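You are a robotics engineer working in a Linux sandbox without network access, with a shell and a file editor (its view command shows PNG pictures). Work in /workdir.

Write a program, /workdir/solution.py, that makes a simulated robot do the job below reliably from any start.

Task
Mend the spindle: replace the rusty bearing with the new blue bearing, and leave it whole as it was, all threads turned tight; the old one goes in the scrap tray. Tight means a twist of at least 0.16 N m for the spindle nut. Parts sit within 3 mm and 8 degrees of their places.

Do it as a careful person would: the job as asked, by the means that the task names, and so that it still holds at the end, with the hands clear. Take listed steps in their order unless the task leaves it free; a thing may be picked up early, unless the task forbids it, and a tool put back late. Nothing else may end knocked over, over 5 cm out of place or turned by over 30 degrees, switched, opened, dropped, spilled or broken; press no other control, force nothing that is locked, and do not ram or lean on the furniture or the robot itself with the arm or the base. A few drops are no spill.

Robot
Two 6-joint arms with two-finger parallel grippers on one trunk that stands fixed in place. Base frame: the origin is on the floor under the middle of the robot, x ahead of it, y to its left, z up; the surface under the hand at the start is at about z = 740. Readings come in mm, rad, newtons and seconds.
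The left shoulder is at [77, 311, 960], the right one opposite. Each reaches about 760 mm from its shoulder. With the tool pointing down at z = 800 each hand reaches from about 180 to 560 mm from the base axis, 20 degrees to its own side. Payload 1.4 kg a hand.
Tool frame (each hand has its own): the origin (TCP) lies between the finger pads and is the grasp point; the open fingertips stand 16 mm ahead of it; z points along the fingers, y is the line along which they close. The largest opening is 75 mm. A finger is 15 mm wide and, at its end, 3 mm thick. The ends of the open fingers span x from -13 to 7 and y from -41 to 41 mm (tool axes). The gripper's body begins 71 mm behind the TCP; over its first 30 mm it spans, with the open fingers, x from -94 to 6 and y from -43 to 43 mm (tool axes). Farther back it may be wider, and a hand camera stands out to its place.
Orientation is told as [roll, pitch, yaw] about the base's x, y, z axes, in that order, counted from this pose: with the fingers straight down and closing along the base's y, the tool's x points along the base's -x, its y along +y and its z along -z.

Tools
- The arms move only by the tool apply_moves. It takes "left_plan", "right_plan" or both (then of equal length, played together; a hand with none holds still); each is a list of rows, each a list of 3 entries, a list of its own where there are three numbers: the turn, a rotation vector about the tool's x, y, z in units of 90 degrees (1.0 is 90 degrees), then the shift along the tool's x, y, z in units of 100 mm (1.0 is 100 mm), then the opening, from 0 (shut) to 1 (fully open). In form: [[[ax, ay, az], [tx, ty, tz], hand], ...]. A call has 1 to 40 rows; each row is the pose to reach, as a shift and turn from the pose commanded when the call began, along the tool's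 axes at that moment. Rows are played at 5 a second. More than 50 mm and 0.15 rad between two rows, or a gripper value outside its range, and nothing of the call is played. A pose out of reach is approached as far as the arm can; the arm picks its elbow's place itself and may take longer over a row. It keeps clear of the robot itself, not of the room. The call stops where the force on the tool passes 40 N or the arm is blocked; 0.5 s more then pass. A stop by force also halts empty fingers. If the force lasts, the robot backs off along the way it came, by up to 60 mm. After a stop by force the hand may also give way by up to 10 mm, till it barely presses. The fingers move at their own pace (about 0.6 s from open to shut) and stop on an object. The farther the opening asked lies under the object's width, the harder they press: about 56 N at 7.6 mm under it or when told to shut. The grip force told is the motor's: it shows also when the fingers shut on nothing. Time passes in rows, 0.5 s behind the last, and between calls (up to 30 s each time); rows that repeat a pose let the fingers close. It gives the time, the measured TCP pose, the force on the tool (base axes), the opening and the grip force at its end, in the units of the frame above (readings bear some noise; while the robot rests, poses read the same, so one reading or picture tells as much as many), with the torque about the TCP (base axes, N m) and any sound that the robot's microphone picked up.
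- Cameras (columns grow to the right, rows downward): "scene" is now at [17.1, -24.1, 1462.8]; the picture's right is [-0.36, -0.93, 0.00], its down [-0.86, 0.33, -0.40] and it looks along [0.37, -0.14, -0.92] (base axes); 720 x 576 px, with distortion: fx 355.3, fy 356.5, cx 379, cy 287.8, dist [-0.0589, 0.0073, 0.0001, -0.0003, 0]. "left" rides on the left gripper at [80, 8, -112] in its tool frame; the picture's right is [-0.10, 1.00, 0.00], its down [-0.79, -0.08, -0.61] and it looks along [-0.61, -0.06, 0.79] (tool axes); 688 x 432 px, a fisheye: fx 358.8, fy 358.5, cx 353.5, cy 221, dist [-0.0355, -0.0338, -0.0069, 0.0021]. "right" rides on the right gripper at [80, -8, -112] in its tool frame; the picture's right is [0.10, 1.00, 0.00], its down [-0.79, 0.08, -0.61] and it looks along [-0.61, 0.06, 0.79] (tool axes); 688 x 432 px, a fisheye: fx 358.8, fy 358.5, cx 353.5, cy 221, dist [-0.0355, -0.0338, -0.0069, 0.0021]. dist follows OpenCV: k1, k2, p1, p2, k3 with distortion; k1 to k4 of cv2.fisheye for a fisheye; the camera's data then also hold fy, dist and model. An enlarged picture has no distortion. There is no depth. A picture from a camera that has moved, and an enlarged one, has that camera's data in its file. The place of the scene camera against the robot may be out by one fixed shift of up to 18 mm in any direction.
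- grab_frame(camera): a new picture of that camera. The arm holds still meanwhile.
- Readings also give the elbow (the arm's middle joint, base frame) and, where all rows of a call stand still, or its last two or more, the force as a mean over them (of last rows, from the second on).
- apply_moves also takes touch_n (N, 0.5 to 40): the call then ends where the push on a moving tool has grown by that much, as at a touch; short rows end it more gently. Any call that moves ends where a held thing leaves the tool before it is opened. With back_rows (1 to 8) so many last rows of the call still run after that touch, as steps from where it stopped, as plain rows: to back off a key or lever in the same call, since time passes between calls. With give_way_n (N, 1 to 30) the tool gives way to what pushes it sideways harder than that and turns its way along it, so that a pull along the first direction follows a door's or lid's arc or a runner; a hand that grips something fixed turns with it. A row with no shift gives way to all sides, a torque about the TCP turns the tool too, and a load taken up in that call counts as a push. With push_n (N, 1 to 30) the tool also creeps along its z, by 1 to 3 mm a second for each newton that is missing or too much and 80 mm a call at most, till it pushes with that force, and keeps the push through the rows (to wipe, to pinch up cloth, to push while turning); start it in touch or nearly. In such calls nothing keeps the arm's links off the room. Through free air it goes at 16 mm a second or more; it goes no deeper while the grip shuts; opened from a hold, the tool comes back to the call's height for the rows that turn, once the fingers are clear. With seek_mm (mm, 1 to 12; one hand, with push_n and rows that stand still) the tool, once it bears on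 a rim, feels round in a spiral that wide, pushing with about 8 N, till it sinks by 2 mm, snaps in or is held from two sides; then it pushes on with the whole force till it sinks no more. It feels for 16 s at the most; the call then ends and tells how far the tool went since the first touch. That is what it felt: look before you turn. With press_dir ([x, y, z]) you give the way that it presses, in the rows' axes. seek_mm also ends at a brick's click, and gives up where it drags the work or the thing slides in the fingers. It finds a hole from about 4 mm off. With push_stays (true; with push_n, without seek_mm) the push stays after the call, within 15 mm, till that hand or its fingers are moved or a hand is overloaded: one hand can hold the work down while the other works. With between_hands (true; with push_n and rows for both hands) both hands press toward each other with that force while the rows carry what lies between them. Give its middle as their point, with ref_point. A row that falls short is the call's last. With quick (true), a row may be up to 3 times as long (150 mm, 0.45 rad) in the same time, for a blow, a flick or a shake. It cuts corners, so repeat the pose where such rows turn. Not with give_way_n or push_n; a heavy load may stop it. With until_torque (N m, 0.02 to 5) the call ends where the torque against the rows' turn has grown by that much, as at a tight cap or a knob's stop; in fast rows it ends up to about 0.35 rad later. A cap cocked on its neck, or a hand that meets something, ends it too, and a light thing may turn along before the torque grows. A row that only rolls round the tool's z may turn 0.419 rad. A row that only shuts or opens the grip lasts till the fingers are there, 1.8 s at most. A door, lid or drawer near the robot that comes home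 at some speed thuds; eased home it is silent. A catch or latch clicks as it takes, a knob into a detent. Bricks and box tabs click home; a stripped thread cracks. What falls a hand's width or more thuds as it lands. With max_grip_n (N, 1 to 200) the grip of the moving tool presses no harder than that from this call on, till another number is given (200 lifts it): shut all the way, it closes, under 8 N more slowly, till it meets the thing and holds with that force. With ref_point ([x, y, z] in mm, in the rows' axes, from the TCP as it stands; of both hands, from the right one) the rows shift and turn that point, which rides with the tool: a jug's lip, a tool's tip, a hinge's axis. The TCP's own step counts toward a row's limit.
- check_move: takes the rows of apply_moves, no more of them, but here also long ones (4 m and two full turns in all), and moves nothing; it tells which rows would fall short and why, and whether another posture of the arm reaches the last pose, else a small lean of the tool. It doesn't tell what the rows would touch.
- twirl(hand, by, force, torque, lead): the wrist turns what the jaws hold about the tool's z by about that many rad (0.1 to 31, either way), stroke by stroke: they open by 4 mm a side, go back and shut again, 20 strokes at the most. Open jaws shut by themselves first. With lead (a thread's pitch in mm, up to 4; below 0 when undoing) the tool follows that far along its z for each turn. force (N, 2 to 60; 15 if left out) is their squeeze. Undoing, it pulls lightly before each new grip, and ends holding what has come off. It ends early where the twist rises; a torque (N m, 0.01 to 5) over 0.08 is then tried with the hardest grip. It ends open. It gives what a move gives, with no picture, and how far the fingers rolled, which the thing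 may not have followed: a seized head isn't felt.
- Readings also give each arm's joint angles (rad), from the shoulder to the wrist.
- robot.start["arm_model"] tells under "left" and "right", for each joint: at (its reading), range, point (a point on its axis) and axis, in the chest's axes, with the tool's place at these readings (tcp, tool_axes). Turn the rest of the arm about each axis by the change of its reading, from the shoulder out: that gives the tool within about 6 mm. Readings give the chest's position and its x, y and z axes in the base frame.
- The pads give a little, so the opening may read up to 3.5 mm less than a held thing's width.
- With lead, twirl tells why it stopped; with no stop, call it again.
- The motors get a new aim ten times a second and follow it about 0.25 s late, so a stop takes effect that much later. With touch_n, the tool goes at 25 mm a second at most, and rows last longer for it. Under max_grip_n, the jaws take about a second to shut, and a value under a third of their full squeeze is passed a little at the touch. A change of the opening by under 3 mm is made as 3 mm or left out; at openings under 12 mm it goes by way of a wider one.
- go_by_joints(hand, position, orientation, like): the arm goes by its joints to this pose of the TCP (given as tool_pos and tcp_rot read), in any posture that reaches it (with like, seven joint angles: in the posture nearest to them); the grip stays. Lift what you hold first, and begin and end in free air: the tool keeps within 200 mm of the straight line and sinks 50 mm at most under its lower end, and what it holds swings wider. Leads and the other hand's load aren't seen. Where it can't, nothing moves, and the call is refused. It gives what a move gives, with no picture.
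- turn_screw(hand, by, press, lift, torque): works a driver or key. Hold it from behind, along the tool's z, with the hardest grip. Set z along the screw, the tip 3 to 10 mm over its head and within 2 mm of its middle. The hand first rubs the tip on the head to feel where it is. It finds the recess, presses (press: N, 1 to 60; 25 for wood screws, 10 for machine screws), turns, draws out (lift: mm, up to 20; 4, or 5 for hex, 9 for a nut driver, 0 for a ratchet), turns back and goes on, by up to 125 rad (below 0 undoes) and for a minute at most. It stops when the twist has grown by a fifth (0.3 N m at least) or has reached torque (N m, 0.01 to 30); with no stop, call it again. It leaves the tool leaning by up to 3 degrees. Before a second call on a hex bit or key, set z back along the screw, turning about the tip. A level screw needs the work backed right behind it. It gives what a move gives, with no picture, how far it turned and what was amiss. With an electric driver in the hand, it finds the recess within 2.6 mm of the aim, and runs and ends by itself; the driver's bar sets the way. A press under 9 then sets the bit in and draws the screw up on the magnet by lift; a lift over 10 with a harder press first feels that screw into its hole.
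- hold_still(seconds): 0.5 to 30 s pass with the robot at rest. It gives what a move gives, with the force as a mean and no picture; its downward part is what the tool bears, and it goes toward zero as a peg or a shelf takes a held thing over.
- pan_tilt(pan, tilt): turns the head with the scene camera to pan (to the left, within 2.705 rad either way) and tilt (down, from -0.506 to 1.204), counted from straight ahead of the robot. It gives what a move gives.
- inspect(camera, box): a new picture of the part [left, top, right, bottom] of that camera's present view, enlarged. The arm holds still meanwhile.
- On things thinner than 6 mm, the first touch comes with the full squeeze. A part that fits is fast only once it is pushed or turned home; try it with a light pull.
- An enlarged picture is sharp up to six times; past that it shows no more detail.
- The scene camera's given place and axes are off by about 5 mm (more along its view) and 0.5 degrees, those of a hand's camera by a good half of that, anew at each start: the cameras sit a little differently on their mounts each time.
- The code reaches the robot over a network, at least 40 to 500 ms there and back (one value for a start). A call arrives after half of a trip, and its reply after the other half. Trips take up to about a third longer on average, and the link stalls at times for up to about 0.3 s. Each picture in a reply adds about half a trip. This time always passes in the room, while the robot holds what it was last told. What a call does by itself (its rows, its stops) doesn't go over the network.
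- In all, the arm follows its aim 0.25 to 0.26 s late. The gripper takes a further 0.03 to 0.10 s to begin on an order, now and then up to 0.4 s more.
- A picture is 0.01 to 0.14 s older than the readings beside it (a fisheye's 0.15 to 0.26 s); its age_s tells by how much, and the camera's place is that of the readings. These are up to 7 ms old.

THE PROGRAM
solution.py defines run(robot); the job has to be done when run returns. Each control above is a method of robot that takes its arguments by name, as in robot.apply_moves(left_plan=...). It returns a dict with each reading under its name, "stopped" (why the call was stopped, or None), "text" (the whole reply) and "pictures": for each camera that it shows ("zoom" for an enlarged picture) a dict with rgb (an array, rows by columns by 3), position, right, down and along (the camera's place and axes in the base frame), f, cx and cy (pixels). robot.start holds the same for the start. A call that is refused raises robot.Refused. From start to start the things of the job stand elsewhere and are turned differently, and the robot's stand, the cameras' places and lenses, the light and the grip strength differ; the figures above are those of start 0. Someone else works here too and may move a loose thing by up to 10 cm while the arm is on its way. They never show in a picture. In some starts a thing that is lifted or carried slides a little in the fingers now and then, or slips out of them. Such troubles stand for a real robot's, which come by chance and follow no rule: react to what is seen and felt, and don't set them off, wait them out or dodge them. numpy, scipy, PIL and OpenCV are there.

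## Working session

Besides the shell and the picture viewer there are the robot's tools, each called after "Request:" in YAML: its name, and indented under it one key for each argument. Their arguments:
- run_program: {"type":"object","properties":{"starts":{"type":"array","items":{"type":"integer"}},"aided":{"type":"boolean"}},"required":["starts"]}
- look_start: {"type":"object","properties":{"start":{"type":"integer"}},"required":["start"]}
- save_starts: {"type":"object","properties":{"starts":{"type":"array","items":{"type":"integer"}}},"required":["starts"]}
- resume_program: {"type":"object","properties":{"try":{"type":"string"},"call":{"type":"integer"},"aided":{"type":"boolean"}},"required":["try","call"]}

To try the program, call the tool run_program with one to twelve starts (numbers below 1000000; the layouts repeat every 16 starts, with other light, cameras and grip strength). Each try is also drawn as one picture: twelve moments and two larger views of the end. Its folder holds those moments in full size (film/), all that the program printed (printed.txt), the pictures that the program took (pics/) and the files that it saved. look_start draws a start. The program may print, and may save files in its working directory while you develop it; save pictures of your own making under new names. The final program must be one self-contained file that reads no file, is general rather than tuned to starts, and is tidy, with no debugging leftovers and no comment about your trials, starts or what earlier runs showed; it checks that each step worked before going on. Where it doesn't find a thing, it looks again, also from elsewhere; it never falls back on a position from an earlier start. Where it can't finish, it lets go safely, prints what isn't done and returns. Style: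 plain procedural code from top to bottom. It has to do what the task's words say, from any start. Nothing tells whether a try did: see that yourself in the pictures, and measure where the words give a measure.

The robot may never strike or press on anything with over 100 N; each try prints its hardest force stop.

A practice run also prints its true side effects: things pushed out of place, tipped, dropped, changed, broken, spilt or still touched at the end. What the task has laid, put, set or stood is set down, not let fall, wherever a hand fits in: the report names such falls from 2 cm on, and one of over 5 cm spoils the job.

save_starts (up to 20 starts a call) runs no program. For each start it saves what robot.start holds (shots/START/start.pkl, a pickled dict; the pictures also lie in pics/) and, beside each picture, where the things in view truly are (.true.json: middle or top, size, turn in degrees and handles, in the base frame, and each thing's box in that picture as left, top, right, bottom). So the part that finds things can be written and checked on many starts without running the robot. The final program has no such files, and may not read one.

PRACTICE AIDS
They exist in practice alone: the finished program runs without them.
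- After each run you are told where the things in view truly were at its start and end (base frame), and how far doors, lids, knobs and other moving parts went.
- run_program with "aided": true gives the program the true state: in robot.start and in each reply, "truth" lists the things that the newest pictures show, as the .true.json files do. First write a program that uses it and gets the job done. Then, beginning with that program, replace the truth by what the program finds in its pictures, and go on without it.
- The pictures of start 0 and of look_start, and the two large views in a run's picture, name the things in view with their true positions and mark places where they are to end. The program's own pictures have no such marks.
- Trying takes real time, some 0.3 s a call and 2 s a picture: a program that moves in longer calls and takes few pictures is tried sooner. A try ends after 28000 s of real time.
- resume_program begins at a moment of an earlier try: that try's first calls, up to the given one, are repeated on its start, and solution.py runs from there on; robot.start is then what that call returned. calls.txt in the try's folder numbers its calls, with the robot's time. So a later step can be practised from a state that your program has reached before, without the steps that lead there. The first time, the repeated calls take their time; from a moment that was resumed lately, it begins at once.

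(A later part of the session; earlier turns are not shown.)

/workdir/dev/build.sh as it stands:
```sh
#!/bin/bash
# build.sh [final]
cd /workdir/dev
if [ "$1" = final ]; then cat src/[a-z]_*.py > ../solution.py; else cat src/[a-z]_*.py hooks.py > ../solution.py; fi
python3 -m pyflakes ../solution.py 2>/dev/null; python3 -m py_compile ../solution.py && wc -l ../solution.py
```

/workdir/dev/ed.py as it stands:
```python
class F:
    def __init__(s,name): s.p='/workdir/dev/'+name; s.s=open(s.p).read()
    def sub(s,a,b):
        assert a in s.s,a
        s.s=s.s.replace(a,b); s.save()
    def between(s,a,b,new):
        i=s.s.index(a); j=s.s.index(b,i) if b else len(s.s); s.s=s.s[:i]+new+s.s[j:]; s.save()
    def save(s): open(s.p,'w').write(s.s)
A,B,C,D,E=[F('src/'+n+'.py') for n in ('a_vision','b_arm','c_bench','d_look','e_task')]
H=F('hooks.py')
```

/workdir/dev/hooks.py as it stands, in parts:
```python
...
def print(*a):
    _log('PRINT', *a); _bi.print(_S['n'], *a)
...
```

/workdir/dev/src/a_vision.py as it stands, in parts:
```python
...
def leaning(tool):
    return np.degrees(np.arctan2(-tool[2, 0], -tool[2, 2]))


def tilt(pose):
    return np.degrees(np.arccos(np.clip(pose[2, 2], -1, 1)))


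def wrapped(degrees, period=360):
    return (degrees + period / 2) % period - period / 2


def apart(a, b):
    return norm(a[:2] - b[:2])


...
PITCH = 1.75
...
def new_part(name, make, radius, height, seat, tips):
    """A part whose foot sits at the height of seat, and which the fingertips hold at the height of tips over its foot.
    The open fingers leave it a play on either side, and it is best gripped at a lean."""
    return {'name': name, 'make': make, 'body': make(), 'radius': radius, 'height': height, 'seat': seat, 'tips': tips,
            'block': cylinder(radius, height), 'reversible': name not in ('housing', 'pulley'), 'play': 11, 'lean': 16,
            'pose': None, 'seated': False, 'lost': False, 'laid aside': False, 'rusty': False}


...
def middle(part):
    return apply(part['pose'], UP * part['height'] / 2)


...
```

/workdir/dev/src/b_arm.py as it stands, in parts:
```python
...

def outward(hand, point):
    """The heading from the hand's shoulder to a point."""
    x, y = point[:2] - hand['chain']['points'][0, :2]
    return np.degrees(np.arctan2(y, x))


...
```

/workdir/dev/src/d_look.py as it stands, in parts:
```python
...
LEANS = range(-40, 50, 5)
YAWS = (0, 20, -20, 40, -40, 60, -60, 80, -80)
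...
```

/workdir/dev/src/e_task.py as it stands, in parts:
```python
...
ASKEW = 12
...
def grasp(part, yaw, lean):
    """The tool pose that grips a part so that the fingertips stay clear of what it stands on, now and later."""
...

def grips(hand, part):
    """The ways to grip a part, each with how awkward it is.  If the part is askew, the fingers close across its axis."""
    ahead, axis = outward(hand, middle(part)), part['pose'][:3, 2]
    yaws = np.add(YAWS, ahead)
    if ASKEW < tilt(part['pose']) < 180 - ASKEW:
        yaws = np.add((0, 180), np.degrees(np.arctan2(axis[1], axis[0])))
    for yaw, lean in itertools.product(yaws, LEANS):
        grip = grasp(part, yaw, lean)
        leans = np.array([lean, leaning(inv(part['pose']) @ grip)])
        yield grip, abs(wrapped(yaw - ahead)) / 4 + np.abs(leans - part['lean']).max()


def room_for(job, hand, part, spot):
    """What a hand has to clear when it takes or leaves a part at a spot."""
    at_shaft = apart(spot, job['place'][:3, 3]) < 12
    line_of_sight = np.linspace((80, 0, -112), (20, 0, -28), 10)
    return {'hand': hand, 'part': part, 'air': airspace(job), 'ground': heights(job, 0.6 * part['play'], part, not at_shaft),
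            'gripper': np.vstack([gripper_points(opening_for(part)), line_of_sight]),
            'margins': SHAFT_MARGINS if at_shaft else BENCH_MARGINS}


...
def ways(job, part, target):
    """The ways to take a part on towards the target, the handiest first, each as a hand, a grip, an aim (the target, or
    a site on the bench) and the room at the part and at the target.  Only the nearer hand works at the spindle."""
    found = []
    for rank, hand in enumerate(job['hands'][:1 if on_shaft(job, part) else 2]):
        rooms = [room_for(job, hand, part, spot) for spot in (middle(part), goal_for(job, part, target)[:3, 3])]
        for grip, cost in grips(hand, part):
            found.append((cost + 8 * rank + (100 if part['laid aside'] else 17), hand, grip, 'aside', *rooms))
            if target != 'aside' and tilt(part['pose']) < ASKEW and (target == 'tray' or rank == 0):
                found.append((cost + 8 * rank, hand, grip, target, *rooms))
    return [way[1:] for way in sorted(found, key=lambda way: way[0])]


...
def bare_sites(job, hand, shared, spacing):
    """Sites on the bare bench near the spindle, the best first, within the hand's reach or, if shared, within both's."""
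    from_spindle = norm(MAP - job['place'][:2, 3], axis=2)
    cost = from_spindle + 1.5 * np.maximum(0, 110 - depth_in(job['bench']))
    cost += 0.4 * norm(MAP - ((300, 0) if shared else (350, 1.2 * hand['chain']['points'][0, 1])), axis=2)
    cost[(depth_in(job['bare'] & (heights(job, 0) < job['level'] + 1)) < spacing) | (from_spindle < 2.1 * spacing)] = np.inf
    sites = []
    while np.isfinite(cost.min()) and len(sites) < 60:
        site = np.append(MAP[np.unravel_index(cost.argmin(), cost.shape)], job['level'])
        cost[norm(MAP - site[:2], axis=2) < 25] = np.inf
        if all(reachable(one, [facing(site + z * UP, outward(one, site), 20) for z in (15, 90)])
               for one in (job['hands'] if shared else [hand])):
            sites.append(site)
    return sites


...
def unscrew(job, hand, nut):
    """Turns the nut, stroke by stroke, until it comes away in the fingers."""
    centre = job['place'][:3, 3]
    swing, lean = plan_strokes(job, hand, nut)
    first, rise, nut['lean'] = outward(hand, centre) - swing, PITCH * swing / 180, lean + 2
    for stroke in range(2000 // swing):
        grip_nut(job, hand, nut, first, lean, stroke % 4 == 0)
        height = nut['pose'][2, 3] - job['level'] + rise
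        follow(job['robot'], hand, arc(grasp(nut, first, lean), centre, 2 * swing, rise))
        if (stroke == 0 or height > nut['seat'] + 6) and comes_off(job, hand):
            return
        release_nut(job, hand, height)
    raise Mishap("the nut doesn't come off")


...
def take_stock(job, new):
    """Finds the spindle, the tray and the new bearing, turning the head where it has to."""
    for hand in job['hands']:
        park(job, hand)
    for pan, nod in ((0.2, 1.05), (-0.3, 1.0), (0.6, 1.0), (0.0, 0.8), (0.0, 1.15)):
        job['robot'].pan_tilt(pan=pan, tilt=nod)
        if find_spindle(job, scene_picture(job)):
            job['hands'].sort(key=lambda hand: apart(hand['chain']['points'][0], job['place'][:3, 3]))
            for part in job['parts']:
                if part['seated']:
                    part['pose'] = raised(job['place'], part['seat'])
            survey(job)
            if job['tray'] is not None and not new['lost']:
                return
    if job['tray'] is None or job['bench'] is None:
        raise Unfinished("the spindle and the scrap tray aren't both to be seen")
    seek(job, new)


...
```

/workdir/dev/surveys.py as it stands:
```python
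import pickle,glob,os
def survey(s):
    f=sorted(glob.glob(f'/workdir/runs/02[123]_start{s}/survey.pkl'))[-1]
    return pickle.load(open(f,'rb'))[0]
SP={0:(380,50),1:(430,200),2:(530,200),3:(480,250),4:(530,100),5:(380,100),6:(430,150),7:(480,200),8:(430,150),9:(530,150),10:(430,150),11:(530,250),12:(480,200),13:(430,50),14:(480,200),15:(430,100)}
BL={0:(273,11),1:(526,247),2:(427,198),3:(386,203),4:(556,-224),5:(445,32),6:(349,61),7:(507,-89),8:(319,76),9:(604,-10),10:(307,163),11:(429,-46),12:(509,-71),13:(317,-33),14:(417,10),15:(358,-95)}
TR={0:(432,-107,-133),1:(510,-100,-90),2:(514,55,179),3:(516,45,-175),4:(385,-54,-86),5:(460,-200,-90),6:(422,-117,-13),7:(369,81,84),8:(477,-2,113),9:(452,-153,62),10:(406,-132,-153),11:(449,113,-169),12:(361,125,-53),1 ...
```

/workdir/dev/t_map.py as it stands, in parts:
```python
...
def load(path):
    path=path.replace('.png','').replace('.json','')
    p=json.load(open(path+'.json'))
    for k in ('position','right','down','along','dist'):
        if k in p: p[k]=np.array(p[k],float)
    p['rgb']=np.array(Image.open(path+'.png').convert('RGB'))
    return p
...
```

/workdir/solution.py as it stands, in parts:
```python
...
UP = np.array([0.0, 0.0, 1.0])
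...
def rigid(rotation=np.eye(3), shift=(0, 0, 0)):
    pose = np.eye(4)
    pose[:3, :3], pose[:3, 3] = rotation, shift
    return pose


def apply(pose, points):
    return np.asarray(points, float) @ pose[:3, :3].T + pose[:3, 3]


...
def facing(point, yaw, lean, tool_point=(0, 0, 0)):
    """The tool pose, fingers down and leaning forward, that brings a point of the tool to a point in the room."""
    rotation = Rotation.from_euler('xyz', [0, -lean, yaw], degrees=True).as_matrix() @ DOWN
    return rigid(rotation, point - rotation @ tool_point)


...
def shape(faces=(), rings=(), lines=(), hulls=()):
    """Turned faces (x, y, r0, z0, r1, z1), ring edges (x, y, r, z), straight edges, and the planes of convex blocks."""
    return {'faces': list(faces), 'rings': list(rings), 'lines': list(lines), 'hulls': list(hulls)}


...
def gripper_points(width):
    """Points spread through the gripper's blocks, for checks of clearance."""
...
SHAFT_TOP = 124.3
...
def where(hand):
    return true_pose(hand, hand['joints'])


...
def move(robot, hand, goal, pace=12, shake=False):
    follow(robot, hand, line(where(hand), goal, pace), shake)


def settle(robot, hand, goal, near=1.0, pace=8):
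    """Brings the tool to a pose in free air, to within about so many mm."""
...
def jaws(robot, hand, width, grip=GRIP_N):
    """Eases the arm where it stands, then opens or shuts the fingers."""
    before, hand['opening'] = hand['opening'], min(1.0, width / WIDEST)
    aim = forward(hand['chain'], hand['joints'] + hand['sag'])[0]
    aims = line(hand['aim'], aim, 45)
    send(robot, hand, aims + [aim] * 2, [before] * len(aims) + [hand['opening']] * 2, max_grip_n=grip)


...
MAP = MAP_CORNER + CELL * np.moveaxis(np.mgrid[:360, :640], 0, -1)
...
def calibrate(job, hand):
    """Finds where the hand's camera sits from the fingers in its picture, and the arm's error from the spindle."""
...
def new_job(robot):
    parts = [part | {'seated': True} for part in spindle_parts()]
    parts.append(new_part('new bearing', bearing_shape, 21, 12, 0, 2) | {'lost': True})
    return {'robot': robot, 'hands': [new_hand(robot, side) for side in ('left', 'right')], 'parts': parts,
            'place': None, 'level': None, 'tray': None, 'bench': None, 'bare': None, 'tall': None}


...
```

```bash
cd /workdir/dev; cat > /tmp/e1.py <<'EOF'
from ed import *
A.sub("""    The open fingers leave it a play on either side, and it is best gripped at a lean.\"\"\"""", """    The open fingers leave it a play on either side.\"\"\"""")
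A.sub("'play': 11, 'lean': 16,", "'play': 11,")
E.sub("""    first, rise, nut['lean'] = outward(hand, centre) - swing, PITCH * swing / 180, lean + 2
""", """    first, rise = outward(hand, centre) - swing, PITCH * swing / 180
""")
E.between("def grips(", "def room_for", '''def grips(job, hand, part):
    """The ways to grip a part, each with how awkward it is.  If the part is askew, the fingers close across its axis.
    The farther off the spindle, the more the tool should lean, since a bent elbow is the steadier."""
    ahead, axis = outward(hand, middle(part)), part['pose'][:3, 2]
    best_lean = np.interp(apart(shoulder(job['hands'][0]), job['place'][:3, 3]), (440, 480), (16, 25))
    yaws = np.add(YAWS, ahead)
    if ASKEW < tilt(part['pose']) < 180 - ASKEW:
        yaws = np.add((0, 180), np.degrees(np.arctan2(axis[1], axis[0])))
    for yaw, lean in itertools.product(yaws, LEANS):
        grip = grasp(part, yaw, lean)
        leans = np.array([lean, leaning(inv(part['pose']) @ grip)])
        yield grip, abs(wrapped(yaw - ahead)) / 4 + np.abs(leans - best_lean).max()


''')
E.sub("in grips(hand, part)", "in grips(job, hand, part)")
B.sub("""def outward(hand, point):""", """def shoulder(hand):
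    return hand['chain']['points'][0]


def outward(hand, point):""")
B.sub("point[:2] - hand['chain']['points'][0, :2]", "(point - shoulder(hand))[:2]")
E.sub("1.2 * hand['chain']['points'][0, 1]", "1.2 * shoulder(hand)[1]")
E.sub("apart(hand['chain']['points'][0], job['place'][:3, 3])", "apart(shoulder(hand), job['place'][:3, 3])")
EOF
PYTHONPATH=. python3 /tmp/e1.py; ./build.sh; grep -n "outward(.*\[:2\]" src/*.py; (python3 t_plan.py 4 2 13 & python3 t_plan.py 9 11 3; wait) 2>&1 | cut -c1-400
```

```text
1694 ../solution.py
== 9 new [-4. -2.] strokes (75, 23) views [True, True]
   nut:l0/25>[428. 228.] pul:l0/25>[494. 266.] hou:l0/25>[576. 266.] upp:l0/25>[426. 314.] spa:l0/25>[428.  72.] low:l0/35>t new:l0/40>s spa:l0/25>s upp:l0/25>s hou:l0/25>s pul:l0/25>s nut:l0/25>s 9
== 11 new [  5. -10.] strokes (75, 11) views [True, True]
   nut:l0/25>[438. 312.] pul:l0/25>[498. 358.] hou:l0/25>[414. 240.] upp:l0/25>[580. 358.] spa:l0/25>[418. 384.] low:l0/25>t new:l-0/25>s spa:l0/25>s upp:l0/25>s hou:l0/25>s pul:l0/25>s nut:l0/25>s 10
== 3 new [17.  1.] strokes (90, 11) views [True, True]
   nut:l0/15>[402. 334.] pul:l0/15>[468. 370.] hou:l0/15>[552. 368.] upp:l0/15>[402. 422.] spa:l0/15>[406. 124.] low:l0/20>t new:l-0/20>s spa:l0/15>s upp:l0/15>s hou:l0/15>s pul:l0/15>s nut:l0/20>s 10
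== 4 new [-2.  4.] strokes (60, 26) views [True, True]
   nut:l0/25>[492. 220.] pul:l0/25>[430. 176.] hou:l0/25>[566. 220.] upp:l0/25>[430. 264.] spa:l0/25>[508. 292.] low:l0/25>t new:r0/25>[496. -16.] new:l0/25>s spa:l0/25>s upp:l0/25>s hou:l0/25>s pul:l0/25>s nut:l0/25>s 17
== 2 new [  8. -11.] strokes (75, 14) views [True, True]
   nut:l0/25>[438. 276.] pul:l0/25>[506. 308.] hou:l0/25>[588. 304.] upp:l0/25>[438. 356.] spa:l0/25>[512. 390.] low:l0/25>t new:l0/25>s spa:l0/25>s upp:l0/25>s hou:l0/25>s pul:l0/25>s nut:l0/25>s 9
== 13 new [ 4. -3.] strokes (90, 11) views [True, True]
   nut:l0/20>[406. 166.] pul:l0/20>[336. 122.] hou:l0/20>[480. 166.] upp:l0/20>[360. 226.] spa:l0/20>[542. 104.] low:l0/30>t new:l-0/20>s spa:l0/20>s upp:l0/20>s hou:l0/20>s pul:l0/20>s nut:l0/20>s 10
```

Request:
run_program:
  starts: [52,57,50,59,45,68,32,38,40,42,44,46]
  aided: true

```text
start 52: the program ran to its end; ended at 1725 s after 554 calls; force stops 0; side effects: none; picture: runs/034_start52/film.png
truly, at the start (base frame, mm): blue bearing middle [556.0, -224.0, 746.0], turned 163.0 degrees; spindle housing middle [530.0, 100.0, 807.0], turned -90.0 degrees; belt pulley middle [530.0, 100.0, 841.0], turned -90.0 degrees; spindle nut middle [530.0, 100.0, 861.0], turned -90.0 degrees; scrap tray top [385.0, -54.0, 744.0], turned -86.0 degrees; scrap tray middle [385.0, -54.0, 753.0], turned -86.0 degrees
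truly, at the end (base frame, mm): blue bearing middle [530.0, 100.0, 788.0], turned -160.0 degrees; spindle housing middle [531.0, 100.0, 807.0], turned -90.0 degrees; belt pulley middle [530.0, 100.0, 841.0], turned -90.0 degrees; spindle nut middle [530.0, 100.0, 861.0], turned -77.0 degrees; rusty bearing middle [389.0, -57.0, 750.0], turned -112.0 degrees; scrap tray top [385.0, -54.0, 744.0], turned -86.0 degrees
554 The spindle is mended.
calls 554 clock 1725.3 real 1306 cpu 99

start 57: the program ran to its end; ended at 1729 s after 560 calls; force stops 0; side effects: none; picture: runs/034_start57/film.png
truly, at the start (base frame, mm): blue bearing middle [604.0, -10.0, 746.0], turned 144.0 degrees; spindle housing middle [530.0, 150.0, 807.0], turned -90.0 degrees; belt pulley middle [530.0, 150.0, 841.0], turned -90.0 degrees; spindle nut middle [530.0, 150.0, 861.0], turned -90.0 degrees; scrap tray top [452.0, -153.0, 744.0], turned 62.0 degrees; scrap tray middle [452.0, -153.0, 753.0], turned 62.0 degrees
truly, at the end (base frame, mm): blue bearing middle [530.0, 150.0, 788.0], turned 159.0 degrees; spindle housing middle [531.0, 150.0, 807.0], turned -90.0 degrees; belt pulley middle [530.0, 150.0, 841.0], turned -90.0 degrees; spindle nut middle [530.0, 150.0, 861.0], turned -25.0 degrees; rusty bearing middle [456.0, -155.0, 750.0], turned -121.0 degrees; scrap tray top [452.0, -153.0, 744.0], turned 62.0 degrees
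560 The spindle is mended.
calls 560 clock 1728.7 real 1289 cpu 82

start 50: the program ran to its end; ended at 1483 s after 474 calls; force stops 0; side effects: none; picture: runs/034_start50/film.png
truly, at the start (base frame, mm): blue bearing middle [427.0, 198.0, 746.0], turned 139.0 degrees; spindle housing middle [530.0, 200.0, 807.0], turned -90.0 degrees; belt pulley middle [530.0, 200.0, 841.0], turned -90.0 degrees; spindle nut middle [530.0, 200.0, 861.0], turned -90.0 degrees; scrap tray top [514.0, 55.0, 744.0], turned 179.0 degrees; scrap tray middle [514.0, 55.0, 753.0], turned 179.0 degrees
truly, at the end (base frame, mm): blue bearing middle [530.0, 200.0, 788.0], turned 142.0 degrees; blue bearing middle [530.0, 200.0, 824.0], turned -91.0 degrees; spindle housing middle [531.0, 200.0, 807.0], turned -91.0 degrees; belt pulley middle [530.0, 200.0, 841.0], turned -90.0 degrees; spindle nut middle [530.0, 200.0, 861.0], turned -1.0 degrees; rusty bearing middle [518.0, 54.0, 750.0], turned -107.0 degrees; scrap tray top [514.0, 55.0, 744.0], turned 179.0 degrees
474 The spindle is mended.
calls 474 clock 1482.6 real 1180 cpu 79

start 59: the program ran to its end; ended at 1560 s after 501 calls; force stops 0; side effects: none; picture: runs/034_start59/film.png
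truly, at the start (base frame, mm): blue bearing middle [429.0, -46.0, 746.0], turned 80.0 degrees; spindle housing middle [530.0, 250.0, 807.0], turned -90.0 degrees; belt pulley middle [530.0, 250.0, 841.0], turned -90.0 degrees; spindle nut middle [530.0, 250.0, 861.0], turned -90.0 degrees; scrap tray top [449.0, 113.0, 744.0], turned -169.0 degrees; scrap tray middle [449.0, 113.0, 753.0], turned -169.0 degrees
truly, at the end (base frame, mm): blue bearing middle [530.0, 250.0, 788.0], turned 117.0 degrees; blue bearing middle [530.0, 250.0, 824.0], turned -90.0 degrees; spindle housing middle [530.0, 250.0, 807.0], turned -89.0 degrees; belt pulley middle [530.0, 250.0, 841.0], turned -88.0 degrees; spindle nut middle [530.0, 250.0, 861.0], turned -13.0 degrees; rusty bearing middle [450.0, 110.0, 750.0], turned -110.0 degrees; scrap tray top [449.0, 113.0, 744.0], turned -169.0 degrees
501 The spindle is mended.
calls 501 clock 1560.1 real 1235 cpu 83

start 45: the program ran to its end; ended at 1630 s after 479 calls; force stops 0; side effects: none; picture: runs/034_start45/film.png
truly, at the start (base frame, mm): blue bearing middle [317.0, -33.0, 746.0], turned 9.0 degrees; spindle housing middle [430.0, 50.0, 807.0], turned -90.0 degrees; belt pulley middle [430.0, 50.0, 841.0], turned -90.0 degrees; spindle nut middle [430.0, 50.0, 861.0], turned -90.0 degrees; scrap tray top [494.0, -82.0, 744.0], turned -13.0 degrees; scrap tray middle [494.0, -82.0, 753.0], turned -13.0 degrees
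truly, at the end (base frame, mm): bearing spacer middle [430.0, 50.0, 806.0], turned -83.0 degrees; spindle housing middle [431.0, 50.0, 807.0], turned -90.0 degrees; belt pulley middle [430.0, 50.0, 841.0], turned -88.0 degrees; spindle nut middle [430.0, 50.0, 861.0], turned -11.0 degrees; rusty bearing middle [496.0, -83.0, 750.0], turned -97.0 degrees; scrap tray top [494.0, -82.0, 744.0], turned -13.0 degrees
479 The spindle is mended.
calls 479 clock 1629.7 real 1217 cpu 79

start 68: the program ran to its end; ended at 915 s after 286 calls; force stops 0; side effects: none; picture: runs/034_start68/film.png
truly, at the start (base frame, mm): blue bearing middle [556.0, -224.0, 746.0], turned 163.0 degrees; spindle housing middle [530.0, 100.0, 807.0], turned -90.0 degrees; belt pulley middle [530.0, 100.0, 841.0], turned -90.0 degrees; spindle nut middle [530.0, 100.0, 861.0], turned -90.0 degrees; scrap tray top [385.0, -54.0, 744.0], turned -86.0 degrees; scrap tray middle [385.0, -54.0, 753.0], turned -86.0 degrees
truly, at the end (base frame, mm): blue bearing middle [556.0, -224.0, 746.0], turned 163.0 degrees; spindle housing middle [530.0, 100.0, 807.0], turned -91.0 degrees; belt pulley middle [530.0, 100.0, 841.0], turned -94.0 degrees; spindle nut middle [458.0, 104.0, 747.0], turned -164.0 degrees; scrap tray top [385.0, -54.0, 744.0], turned -86.0 degrees
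144 Trying again: the nut slipped out of the fingers
171 Trying again: the left hand doesn't get to its place
184 Trying again: the left hand doesn't get to its place
197 Trying again: the left hand doesn't get to its place
210 Trying again: the left hand doesn't get to its place
223 Trying again: the left hand doesn't get to its place
246 Trying again: the left hand doesn't get to its place
259 Trying again: the left hand doesn't get to its place
272 Trying again: the left hand doesn't get to its place
285 Trying again: the left hand doesn't get to its place
285 Giving up: the nut gave trouble again and again
286 Not done: scrap the rusty bearing; fit the new bearing; build the spindle up; tighten the nut
calls 286 clock 914.6 real 1052 cpu 46

start 32: the program ran to its end; ended at 1570 s after 446 calls; force stops 0; side effects: none; picture: runs/034_start32/film.png
truly, at the start (base frame, mm): blue bearing middle [273.0, 11.0, 746.0], turned 130.0 degrees; spindle housing middle [380.0, 50.0, 807.0], turned -90.0 degrees; belt pulley middle [380.0, 50.0, 841.0], turned -90.0 degrees; spindle nut middle [380.0, 50.0, 861.0], turned -90.0 degrees; scrap tray top [432.0, -107.0, 744.0], turned -133.0 degrees; scrap tray middle [432.0, -107.0, 753.0], turned -133.0 degrees
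truly, at the end (base frame, mm): bearing spacer middle [380.0, 50.0, 806.0], turned -84.0 degrees; blue bearing middle [380.0, 50.0, 824.0], turned -91.0 degrees; spindle housing middle [380.0, 50.0, 807.0], turned -90.0 degrees; belt pulley middle [380.0, 50.0, 841.0], turned -89.0 degrees; spindle nut middle [380.0, 50.0, 861.0], turned 1.0 degrees; rusty bearing middle [436.0, -110.0, 750.0], turned -99.0 degrees; scrap tray top [432.0, -107.0, 744.0], turned -133.0 degrees
446 The spindle is mended.
calls 446 clock 1569.8 real 1192 cpu 78

start 38: the program ran to its end; ended at 1475 s after 438 calls; force stops 0; side effects: none; picture: runs/034_start38/film.png
truly, at the start (base frame, mm): blue bearing middle [349.0, 61.0, 746.0], turned 143.0 degrees; spindle housing middle [430.0, 150.0, 807.0], turned -90.0 degrees; belt pulley middle [430.0, 150.0, 841.0], turned -90.0 degrees; spindle nut middle [430.0, 150.0, 861.0], turned -90.0 degrees; scrap tray top [422.0, -117.0, 744.0], turned -13.0 degrees; scrap tray middle [422.0, -117.0, 753.0], turned -13.0 degrees
truly, at the end (base frame, mm): bearing spacer middle [430.0, 150.0, 806.0], turned -88.0 degrees; spindle housing middle [430.0, 149.0, 807.0], turned -89.0 degrees; belt pulley middle [430.0, 150.0, 841.0], turned -90.0 degrees; spindle nut middle [430.0, 150.0, 861.0], turned -15.0 degrees; rusty bearing middle [425.0, -122.0, 750.0], turned -117.0 degrees; scrap tray top [422.0, -117.0, 744.0], turned -13.0 degrees
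438 The spindle is mended.
calls 438 clock 1475.2 real 1168 cpu 76

start 40: the program ran to its end; ended at 1448 s after 461 calls; force stops 0; side effects: none; picture: runs/034_start40/film.png
truly, at the start (base frame, mm): blue bearing middle [319.0, 76.0, 746.0], turned 3.0 degrees; spindle housing middle [430.0, 150.0, 807.0], turned -90.0 degrees; belt pulley middle [430.0, 150.0, 841.0], turned -90.0 degrees; spindle nut middle [430.0, 150.0, 861.0], turned -90.0 degrees; scrap tray top [477.0, -2.0, 744.0], turned 113.0 degrees; scrap tray middle [477.0, -2.0, 753.0], turned 113.0 degrees
truly, at the end (base frame, mm): blue bearing middle [430.0, 150.0, 788.0], turned 22.0 degrees; bearing spacer middle [430.0, 150.0, 806.0], turned -31.0 degrees; blue bearing middle [430.0, 150.0, 824.0], turned -86.0 degrees; spindle housing middle [431.0, 150.0, 807.0], turned -86.0 degrees; belt pulley middle [430.0, 150.0, 841.0], turned -90.0 degrees; spindle nut middle [430.0, 150.0, 861.0], turned -14.0 degrees; rusty bearing middle [477.0, -1.0, 750.0], turned -103.0 degrees; scrap tray top [477.0, -2.0, 744.0], turned 113.0 degrees
461 The spindle is mended.
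calls 461 clock 1447.9 real 1163 cpu 78

start 42: the program ran to its end; ended at 1484 s after 441 calls; force stops 0; side effects: none; picture: runs/034_start42/film.png
truly, at the start (base frame, mm): blue bearing middle [307.0, 163.0, 746.0], turned 75.0 degrees; spindle housing middle [430.0, 150.0, 807.0], turned -90.0 degrees; belt pulley middle [430.0, 150.0, 841.0], turned -90.0 degrees; spindle nut middle [430.0, 150.0, 861.0], turned -90.0 degrees; scrap tray top [406.0, -132.0, 744.0], turned -153.0 degrees; scrap tray middle [406.0, -132.0, 753.0], turned -153.0 degrees
truly, at the end (base frame, mm): spindle housing middle [431.0, 150.0, 807.0], turned -88.0 degrees; belt pulley middle [430.0, 150.0, 841.0], turned -91.0 degrees; spindle nut middle [430.0, 150.0, 861.0], turned -13.0 degrees; rusty bearing middle [411.0, -136.0, 750.0], turned -120.0 degrees; scrap tray top [406.0, -132.0, 744.0], turned -153.0 degrees
441 The spindle is mended.
calls 441 clock 1483.9 real 1195 cpu 79

start 44: the program ran to its end; ended at 1788 s after 502 calls; force stops 0; side effects: none; picture: runs/034_start44/film.png
truly, at the start (base frame, mm): blue bearing middle [509.0, -71.0, 746.0], turned -77.0 degrees; spindle housing middle [480.0, 200.0, 807.0], turned -90.0 degrees; belt pulley middle [480.0, 200.0, 841.0], turned -90.0 degrees; spindle nut middle [480.0, 200.0, 861.0], turned -90.0 degrees; scrap tray top [361.0, 125.0, 744.0], turned -53.0 degrees; scrap tray middle [361.0, 125.0, 753.0], turned -53.0 degrees
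truly, at the end (base frame, mm): bearing spacer middle [480.0, 200.0, 806.0], turned -90.0 degrees; blue bearing middle [480.0, 200.0, 824.0], turned -91.0 degrees; spindle housing middle [481.0, 200.0, 807.0], turned -91.0 degrees; belt pulley middle [480.0, 200.0, 841.0], turned -89.0 degrees; spindle nut middle [480.0, 200.0, 861.0], turned 12.0 degrees; rusty bearing middle [361.0, 124.0, 750.0], turned -106.0 degrees; scrap tray top [361.0, 125.0, 744.0], turned -53.0 degrees; scrap tray middle [361.0, 125.0, 753.0], turned -53.0 degrees
116 Trying again: the pulley slipped out of the fingers
351 Trying again: the pulley slipped out of the fingers
502 The spindle is mended.
calls 502 clock 1787.2 real 1390 cpu 117

start 46: the program ran to its end; ended at 1616 s after 489 calls; force stops 0; side effects: none; picture: runs/034_start46/film.png
truly, at the start (base frame, mm): blue bearing middle [417.0, 10.0, 746.0], turned 9.0 degrees; spindle housing middle [480.0, 200.0, 807.0], turned -90.0 degrees; belt pulley middle [480.0, 200.0, 841.0], turned -90.0 degrees; spindle nut middle [480.0, 200.0, 861.0], turned -90.0 degrees; scrap tray top [560.0, -100.0, 744.0], turned -90.0 degrees; scrap tray middle [560.0, -100.0, 753.0], turned -90.0 degrees
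truly, at the end (base frame, mm): blue bearing middle [480.0, 200.0, 788.0], turned 35.0 degrees; spindle housing middle [480.0, 200.0, 807.0], turned -90.0 degrees; belt pulley middle [480.0, 200.0, 841.0], turned -91.0 degrees; spindle nut middle [480.0, 200.0, 861.0], turned -8.0 degrees; rusty bearing middle [563.0, -101.0, 750.0], turned -139.0 degrees; scrap tray top [560.0, -100.0, 744.0], turned -90.0 degrees
356 Trying again: the pulley isn't where it was
489 The spindle is mended.
calls 489 clock 1616.1 real 1308 cpu 107
```

```bash
cd /workdir/runs; awk '$1>=138 && $1<=186' 034_start68/log.txt | grep -v "fit sight" | cut -c1-185 | head -70; ls 034_start68/pics | sed -n 40,70p | grep png | tr '\n' ' '
```

```text
 138  427.0    jaws l [ -0.1   2.9 143.5] [  0.3 -19.8 -82.6] w30.5 tw0.0
 139  431.6          truth spindle nut (530.0, 100.0, 871.0) -98.0 1
 139  431.6    play False l [ -3.4  -3.6 143.5] [ -0.2 -19.7  37.7] w30.4 tw-0.07 foot [ -0.6  -1.6 123.8] tilt 0.2 yaw 120.2
 140  435.3          truth spindle nut (527.0, 101.0, 881.0) -98.0 1
 141  439.0          truth spindle nut (528.0, 101.0, 891.0) -98.0 1
 141  439.0    comes_off True l [ -4.2  -2.8 165.3] [  0.1 -19.5  37.6] w30.4 tw-0.01 foot [ -1.6  -0.7 145.5] tilt 0.4 yaw 120.2 n2 F[8.5, -4.3, 1.0]
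 141  439.0   lay_aside left
 142  442.5          truth spindle nut (526.0, 101.0, 889.0) -98.0 2
 142  442.5    travel l [ -5.8  -1.7 162.8] [  0.6 -19.1  37.6] w30.4 tw0.0 foot [ -3.4   0.4 143. ] tilt 0.9 yaw 120.3
 143  442.5      fit check_hold 0.79 shift [-0.1 -0.2  0.3] turn [-0.1 -0.5  0.4]
 144  446.0    STOP stopped in row 7 (left hand): the held thing left the tool; the commanded pose is now the measured one
 144  446.0    SOUND thud
 144  446.0          truth spindle nut (458.0, 104.0, 747.0) -164.0 0
 144  446.0  PRINT Trying again: the nut slipped out of the fingers
 145  447.7  jaws l [-18.3  43.2 140.5] [  0.4 -16.2  19.7] w75.0 tw0.01
 145  447.7  seek nut
 145  447.7   survey 
 146  455.0    travel l [-285.8  366.8  274.9] [ 0.   0.2 19.8] w75.0 tw0.01
 148  455.0    recognise nut 0.84 [-72.4   4.    0.6] tilt 0
 148  455.0    note_pose nut [-72.4   4.    0.6] tilt 0.4 yaw 0.0 seated False
 148  455.0  carry nut aside
 148  455.0   plan left [-76.2   5.8  20.1] [ -0.  -25.  -25.6] aside
 149  465.0   travel l [-77.2   6.4  80.4] [ -0.  -24.6 -25.6] w75.0 tw0.0
 150  466.7   jaws l [-77.4   6.3  80.3] [ -0.  -24.6 -25.6] w54.0 tw-0.03
 151  466.7   recognise nut 0.87 [-74.2   2.5  -0. ] tilt 0
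 151  466.7   note_pose nut [-74.2   2.5  -0. ] tilt 0.2 yaw -0.0 seated False
 151  466.7   plan left [-78.1   4.3  19.5] [  0.  -25.  -25.8] aside
 151  466.7   take left nut
 152  472.7    travel l [-79.9   5.6  79.4] [ -0.  -24.6 -25.8] w54.0 tw-0.03
 153  477.0          truth belt pulley (530.0, 100.0, 841.0) -91.0 0
 155  483.5          truth belt pulley (530.0, 100.0, 841.0) -92.0 0
 156  486.6          truth spindle housing (530.0, 100.0, 807.0) -91.0 0
 157  489.7          truth belt pulley (530.0, 100.0, 841.0) -93.0 0
 161  502.2          truth belt pulley (530.0, 100.0, 841.0) -94.0 0
 161  502.2    settle n9 miss [-0.2 -2.6 -6.8] l [-77.9   6.9  34.3] [  0.9 -24.8 -26. ] w54.0 tw0.23
 162  502.2      fit look_at 0.81 shift [-0.6 -0.4 -1.8] turn [-0.1 -0.  -0. ]
 162  502.2    note_pose nut [-74.8   2.1  -1.8] tilt 0.3 yaw -0.0 seated False
 171  532.8  PRINT Trying again: the left hand doesn't get to its place
 171  532.8  carry nut aside
 171  532.8   plan left [-78.7   4.   17.6] [ -0.  -25.  -25.9] aside
 172  537.5   travel l [-79.    4.7  80.4] [ -0.  -24.7 -25.8] w54.0 tw0.05
 173  538.8   jaws l [-79.    4.8  80.3] [ -0.  -24.6 -25.7] w54.0 tw0.01
 174  538.8   recognise nut 0.87 [-73.4   3.7  -0.2] tilt 0
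 174  538.8   note_pose nut [-73.4   3.7  -0.2] tilt 0.3 yaw -0.0 seated False
 174  538.8   plan left [-77.2   5.5  19.3] [ -0.  -25.  -25.6] aside
 174  538.8   take left nut
 175  544.8    travel l [-79.2   5.5  80.2] [ -0.  -24.5 -25.7] w54.0 tw-0.07
 184  575.8  PRINT Trying again: the left hand doesn't get to its place
 184  575.8  carry nut aside
 184  575.8   plan left [-77.2   5.5  19.3] [ -0.  -25.  -25.6] aside
 185  580.2   travel l [-78.6   5.8  79.6] [ -0.1 -24.6 -25.8] w54.0 tw-0.04
 186  581.5   jaws l [-78.6   5.7  79.6] [ -0.1 -24.6 -25.8] w54.0 tw-0.01
186_zoom.png 189_zoom.png 201_zoom.png 215_zoom.png 229_zoom.png 243_zoom.png 257_zoom.png 272_zoom.png 283_zoom.png 296_zoom.png 310_zoom.png 324_zoom.png 
```

```bash
cd /workdir/runs; ls 034_start68/film; python3 - <<'EOF'
from PIL import Image
import glob
fs=sorted(glob.glob('034_start68/film/*'))
print([ (f.split('/')[-1],Image.open(f).size) for f in fs][:14])
EOF
sed -n 155,165p 034_start68/calls.txt
```

```text
00_0s.png
01_39s.png
02_64s.png
03_107s.png
04_159s.png
05_228s.png
06_282s.png
07_391s.png
08_537s.png
09_709s.png
10_790s.png
11_915s.png
[('00_0s.png', (640, 400)), ('01_39s.png', (640, 400)), ('02_64s.png', (640, 400)), ('03_107s.png', (640, 400)), ('04_159s.png', (640, 400)), ('05_228s.png', (640, 400)), ('06_282s.png', (640, 400)), ('07_391s.png', (640, 400)), ('08_537s.png', (640, 400)), ('09_709s.png', (640, 400)), ('10_790s.png', (640, 400)), ('11_915s.png', (640, 400))]
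155 483.5 s apply_moves
156 486.6 s apply_moves
157 489.7 s apply_moves
158 492.8 s apply_moves
159 495.9 s apply_moves
160 499.1 s apply_moves
161 502.2 s apply_moves
162 502.3 s inspect
163 506.2 s apply_moves
164 509.6 s apply_moves
165 512.9 s apply_moves
```

View /workdir/runs/034_start68/film.png

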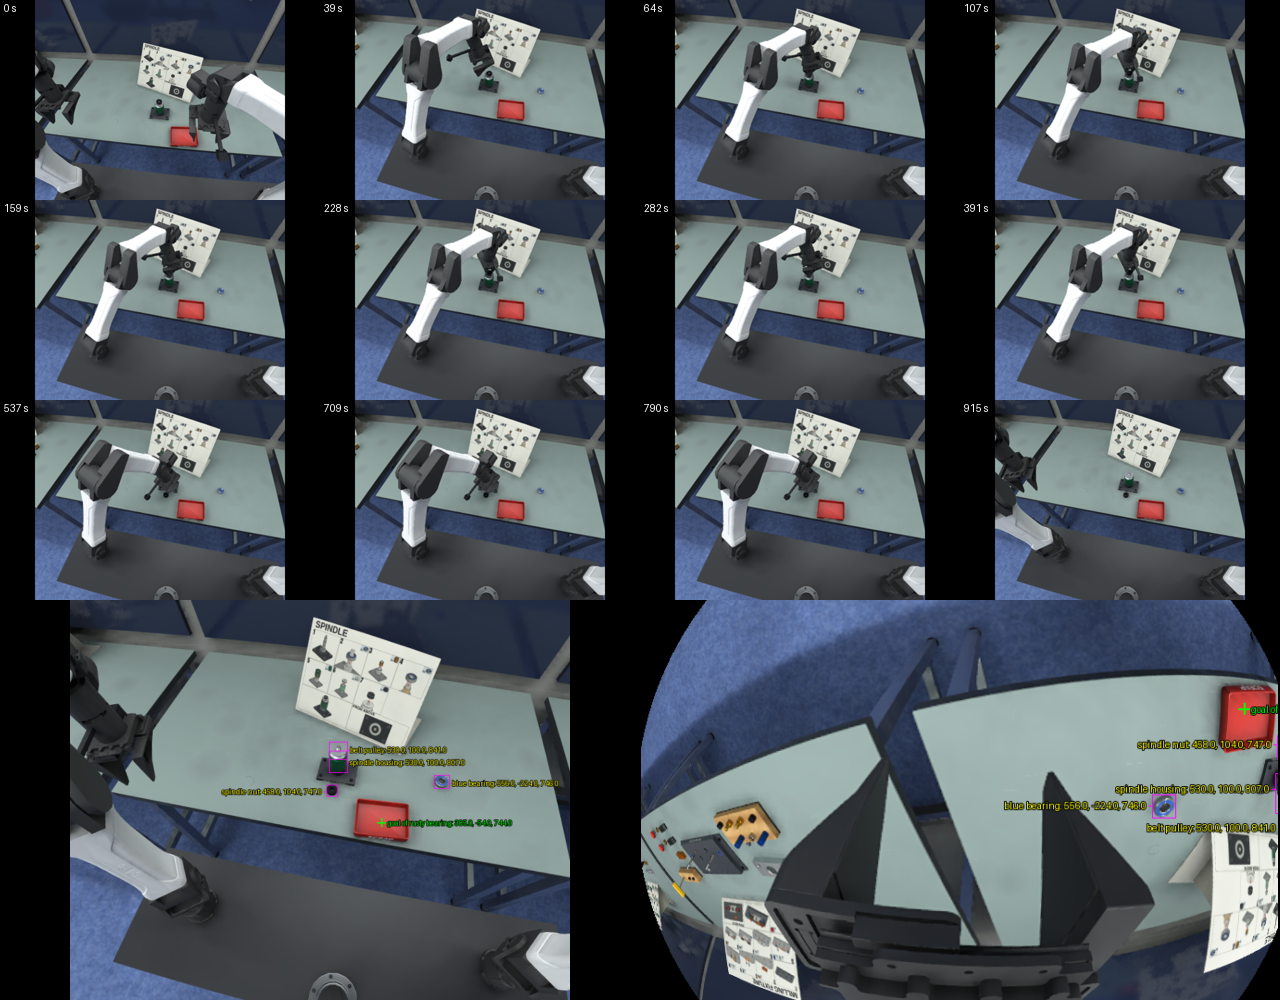

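```bash
cd /workdir/runs; grep -n "carry new bearing" 034_start40/log.txt | head -2; cd ../dev; ./build.sh final; cat >> ../solution.py <<'EOF'


def run(robot):
    if 'arm_model' not in robot.start: print('no model', list(robot.start)); return
    job = new_job(robot)
    for p in job['parts']: p.update(seated=False, lost=True)
    job.update(place=rigid(shift=(430, 150, 740)), level=740, tall=np.zeros(MAP.shape[:2], bool))
    hand = job['hands'][0]
    jaws(robot, hand, 54); calibrate(job, hand)
    top = job['place'][:3, 3] + UP * SHAFT_TOP
    pts = gripper_points(54); yaw = outward(hand, top)
    for y in (30, 42, 0, 55):
        out = []
        for x in ((-20, -35, -50, -65, -80, -95, -108) if y in (30, 42) else (-20, -50, -80, -95, -108)):
            at = lambda z: facing(top, yaw, 0, (x, y, z))
            near = pts[np.hypot(pts[:, 0] - x, pts[:, 1] - y) < 9]
            model = near[:, 2].max() if len(near) else -110
            settle(robot, hand, at(min(25, model + 45)), 2)
            z = min(25, model + 45)
            while z > -100:
                z -= 10
                move(robot, hand, at(z), 4, shake=True)
                p = apply(inv(where(hand)), top)
                if p[2] > z + 5 or np.hypot(p[0] - x, p[1] - y) > 4.5: break
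            out.append(f"x{x}: model {model:.0f} got {p.round(0).astype(int).tolist()}")
            move(robot, hand, at(25), 10)
        print('y', y, ' | '.join(out))
EOF
```

```text
322: 203  621.6  carry new bearing spindle
1597 ../solution.py
```

```bash
cd /workdir; python3 - <<'EOF'
import pickle,json,numpy as np
m=pickle.load(open('shots/8/start.pkl','rb'))['arm_model']
s=open('solution.py').read()
s=s.replace("    if 'arm_model' not in robot.start: print('no model', list(robot.start)); return\n", "    robot.start.setdefault('arm_model', "+json.dumps(m,default=lambda a:np.asarray(a).tolist())+")\n")
open('solution.py','w').write(s)
EOF
python3 -m py_compile solution.py
```

```text
(no output)
```

Request:
resume_program:
  try: "034_start40"
  call: 203
  aided: true

```text
start 40: the program crashed; ended at 622 s after 0 calls; force stops 0; side effects: none; picture: runs/035_start40/film.png
truly, at the start (base frame, mm): blue bearing middle [319.0, 76.0, 746.0], turned 3.0 degrees; spindle housing middle [430.0, 150.0, 807.0], turned -90.0 degrees; belt pulley middle [430.0, 150.0, 841.0], turned -90.0 degrees; spindle nut middle [430.0, 150.0, 861.0], turned -90.0 degrees; scrap tray top [477.0, -2.0, 744.0], turned 113.0 degrees; scrap tray middle [477.0, -2.0, 753.0], turned 113.0 degrees
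truly, at the end (base frame, mm): blue bearing middle [319.0, 76.0, 746.0], turned 3.0 degrees; bearing spacer middle [551.0, 127.0, 752.0], turned -47.0 degrees; blue bearing middle [541.0, 207.0, 746.0], turned -80.0 degrees; spindle housing middle [377.0, 337.0, 767.0], turned -61.0 degrees; belt pulley middle [478.0, 267.0, 751.0], turned -72.0 degrees; spindle nut middle [403.0, 269.0, 747.0], turned -171.0 degrees; rusty bearing middle [477.0, -1.0, 750.0], turned -103.0 degrees; scrap tray top [477.0, -2.0, 744.0], turned 113.0 degrees; scrap tray middle [477.0, -2.0, 753.0], turned 113.0 degrees; spindle leaflet middle [721.0, 216.0, 873.0], turned -92.0 degrees
Traceback (most recent call last):
  File "solution.py", line 1601, in run
    robot.start.setdefault('arm_model', {"left": {"at": [0.13771, 0.05096, 0.00017, 1.59942, 1.48632, 1.57533, 0.13736], "range": [[-2.58309, 3.01942], [-1.53589, 2.05949], [0.0, 0.0], [0.03491, 3.05433], [-1.53589, 1.53589], [0.03491, 3.10669], [-2.05949, 2.05949]], "point": [[60.0, 300.0, -40.9], [79.8, 297.2, 0.0], [79.8, 297.2, 0.0], [93.1, 295.4, 263.7], [339.8, 261.2, 304.0], [379.3, 255.8, 230.2], [340.3, 261.3, 194.7]], "axis": [[0.0, 0.0, -1.0], [0.1372, 0.9905, 0.0], [0.0, 0.0, 0.0], [0.1372, 0.9905, 0.0], [0.1372, 0.9905, 0.0], [0.9905, -0.1372, 0.0049], [-0.0055, -0.0038, 1.0]], "slides": [false, false, false, false, false, false, false], "tcp": [297.0, 261.8, 63.4], "tool_axes": [[-1.0, 0.0003, -0.0055], [0.0002, 1.0, 0.0038], [0.0055, 0.0038, -1.0]]}, "right": {"at": [0.75084, 0.27663, 0.0, 1.33657, 1.52699, 1.57778, 0.74665], "range": [[-2.58309, 3.01942], [-1.53589, 2.05949], [0.0, 0.0], [0.03491, 3.05433], [-1.53589, 1.53589], [0.03491, 3.10669], [-2.05949, 2.05949]], "point": [[60.0, -300.0, -40.9], [74.6, -286.3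, 0.0], [74.6, -286.3, 0.0], [127.3, -237.2, 254.0], [308.2, -68.4, 303.5], [337.1, -41.4, 229.6], [308.5, -68.5, 194.2]], "axis": [[0.0, 0.0, 1.0], [-0.6822, 0.7312, 0.0], [0.0, 0.0, 0.0], [-0.6822, 0.7312, 0.0], [-0.6822, 0.7312, 0.0], [-0.7312, -0.6822, -0.0015], [0.0058, -0.0041, -1.0]], "slides": [false, false, false, false, false, false, false], "tcp": [265.2, -69.2, 63.0], "tool_axes": [[-1.0, -0.0041, -0.0058], [-0.0041, 1.0, -0.0041], [0.0058, -0.0041, -1.0]]}})
                                                                                                                                                                                                                                                                                                                                                                                                                                                                                                                                                                                                                                 ^^^^^
NameError: name 'false' is not defined. Did you mean: 'False'?
```

```bash
cd /workdir; sed -i 's/\bfalse\b/False/g' solution.py; python3 -m py_compile solution.py; tail -24 solution.py | cut -c1-140
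```

```text
    robot.start.setdefault('arm_model', {"left": {"at": [0.13771, 0.05096, 0.00017, 1.59942, 1.48632, 1.57533, 0.13736], "range": [[-2.58309
    job = new_job(robot)
    for p in job['parts']: p.update(seated=False, lost=True)
    job.update(place=rigid(shift=(430, 150, 740)), level=740, tall=np.zeros(MAP.shape[:2], bool))
    hand = job['hands'][0]
    jaws(robot, hand, 54); calibrate(job, hand)
    top = job['place'][:3, 3] + UP * SHAFT_TOP
    pts = gripper_points(54); yaw = outward(hand, top)
    for y in (30, 42, 0, 55):
        out = []
        for x in ((-20, -35, -50, -65, -80, -95, -108) if y in (30, 42) else (-20, -50, -80, -95, -108)):
            at = lambda z: facing(top, yaw, 0, (x, y, z))
            near = pts[np.hypot(pts[:, 0] - x, pts[:, 1] - y) < 9]
            model = near[:, 2].max() if len(near) else -110
            settle(robot, hand, at(min(25, model + 45)), 2)
            z = min(25, model + 45)
            while z > -100:
                z -= 10
                move(robot, hand, at(z), 4, shake=True)
                p = apply(inv(where(hand)), top)
                if p[2] > z + 5 or np.hypot(p[0] - x, p[1] - y) > 4.5: break
            out.append(f"x{x}: model {model:.0f} got {p.round(0).astype(int).tolist()}")
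            move(robot, hand, at(25), 10)
        print('y', y, ' | '.join(out))
```

Request:
resume_program:
  try: "034_start40"
  call: 203
  aided: true

```text
start 40: the program ran to its end; ended at 1222 s after 177 calls; force stops 0; side effects: none; picture: runs/036_start40/film.png
truly, at the start (base frame, mm): blue bearing middle [319.0, 76.0, 746.0], turned 3.0 degrees; spindle housing middle [430.0, 150.0, 807.0], turned -90.0 degrees; belt pulley middle [430.0, 150.0, 841.0], turned -90.0 degrees; spindle nut middle [430.0, 150.0, 861.0], turned -90.0 degrees; scrap tray top [477.0, -2.0, 744.0], turned 113.0 degrees; scrap tray middle [477.0, -2.0, 753.0], turned 113.0 degrees
truly, at the end (base frame, mm): blue bearing middle [319.0, 76.0, 746.0], turned 3.0 degrees; bearing spacer middle [551.0, 127.0, 752.0], turned -47.0 degrees; blue bearing middle [541.0, 207.0, 746.0], turned -80.0 degrees; spindle housing middle [377.0, 337.0, 767.0], turned -61.0 degrees; belt pulley middle [478.0, 267.0, 751.0], turned -72.0 degrees; spindle nut middle [403.0, 269.0, 747.0], turned -171.0 degrees; rusty bearing middle [477.0, -1.0, 750.0], turned -103.0 degrees; scrap tray top [477.0, -2.0, 744.0], turned 113.0 degrees; scrap tray middle [477.0, -2.0, 753.0], turned 113.0 degrees; spindle leaflet middle [721.0, 216.0, 873.0], turned -92.0 degrees
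y 30 x-20: model 9 got [-24, 31, 1] | x-35: model -12 got [-40, 31, -17] | x-50: model -27 got [-52, 29, -31] | x-65: model -50 got [-65, 30, -41] | x-80: model -64 got [-79, 29, -47] | x-95: model -68 got [-93, 30, -51] | x-108: model -110 got [-109, 31, -106]
y 42 x-20: model -5 got [-19, 47, -32] | x-35: model -12 got [-33, 47, -33] | x-50: model -27 got [-51, 41, -29] | x-65: model -50 got [-66, 42, -41] | x-80: model -64 got [-77, 41, -45] | x-95: model -68 got [-95, 41, -51] | x-108: model -110 got [-108, 42, -106]
y 0 x-20: model -68 got [-19, 0, -63] | x-50: model -68 got [-48, -1, -63] | x-80: model -68 got [-79, 0, -64] | x-95: model -68 got [-92, -1, -64] | x-108: model -110 got [-107, 1, -106]
y 55 x-20: model -42 got [-19, 59, -90] | x-50: model -42 got [-46, 58, -69] | x-80: model -64 got [-76, 59, -68] | x-95: model -68 got [-92, 55, -52] | x-108: model -110 got [-106, 56, -105]
```

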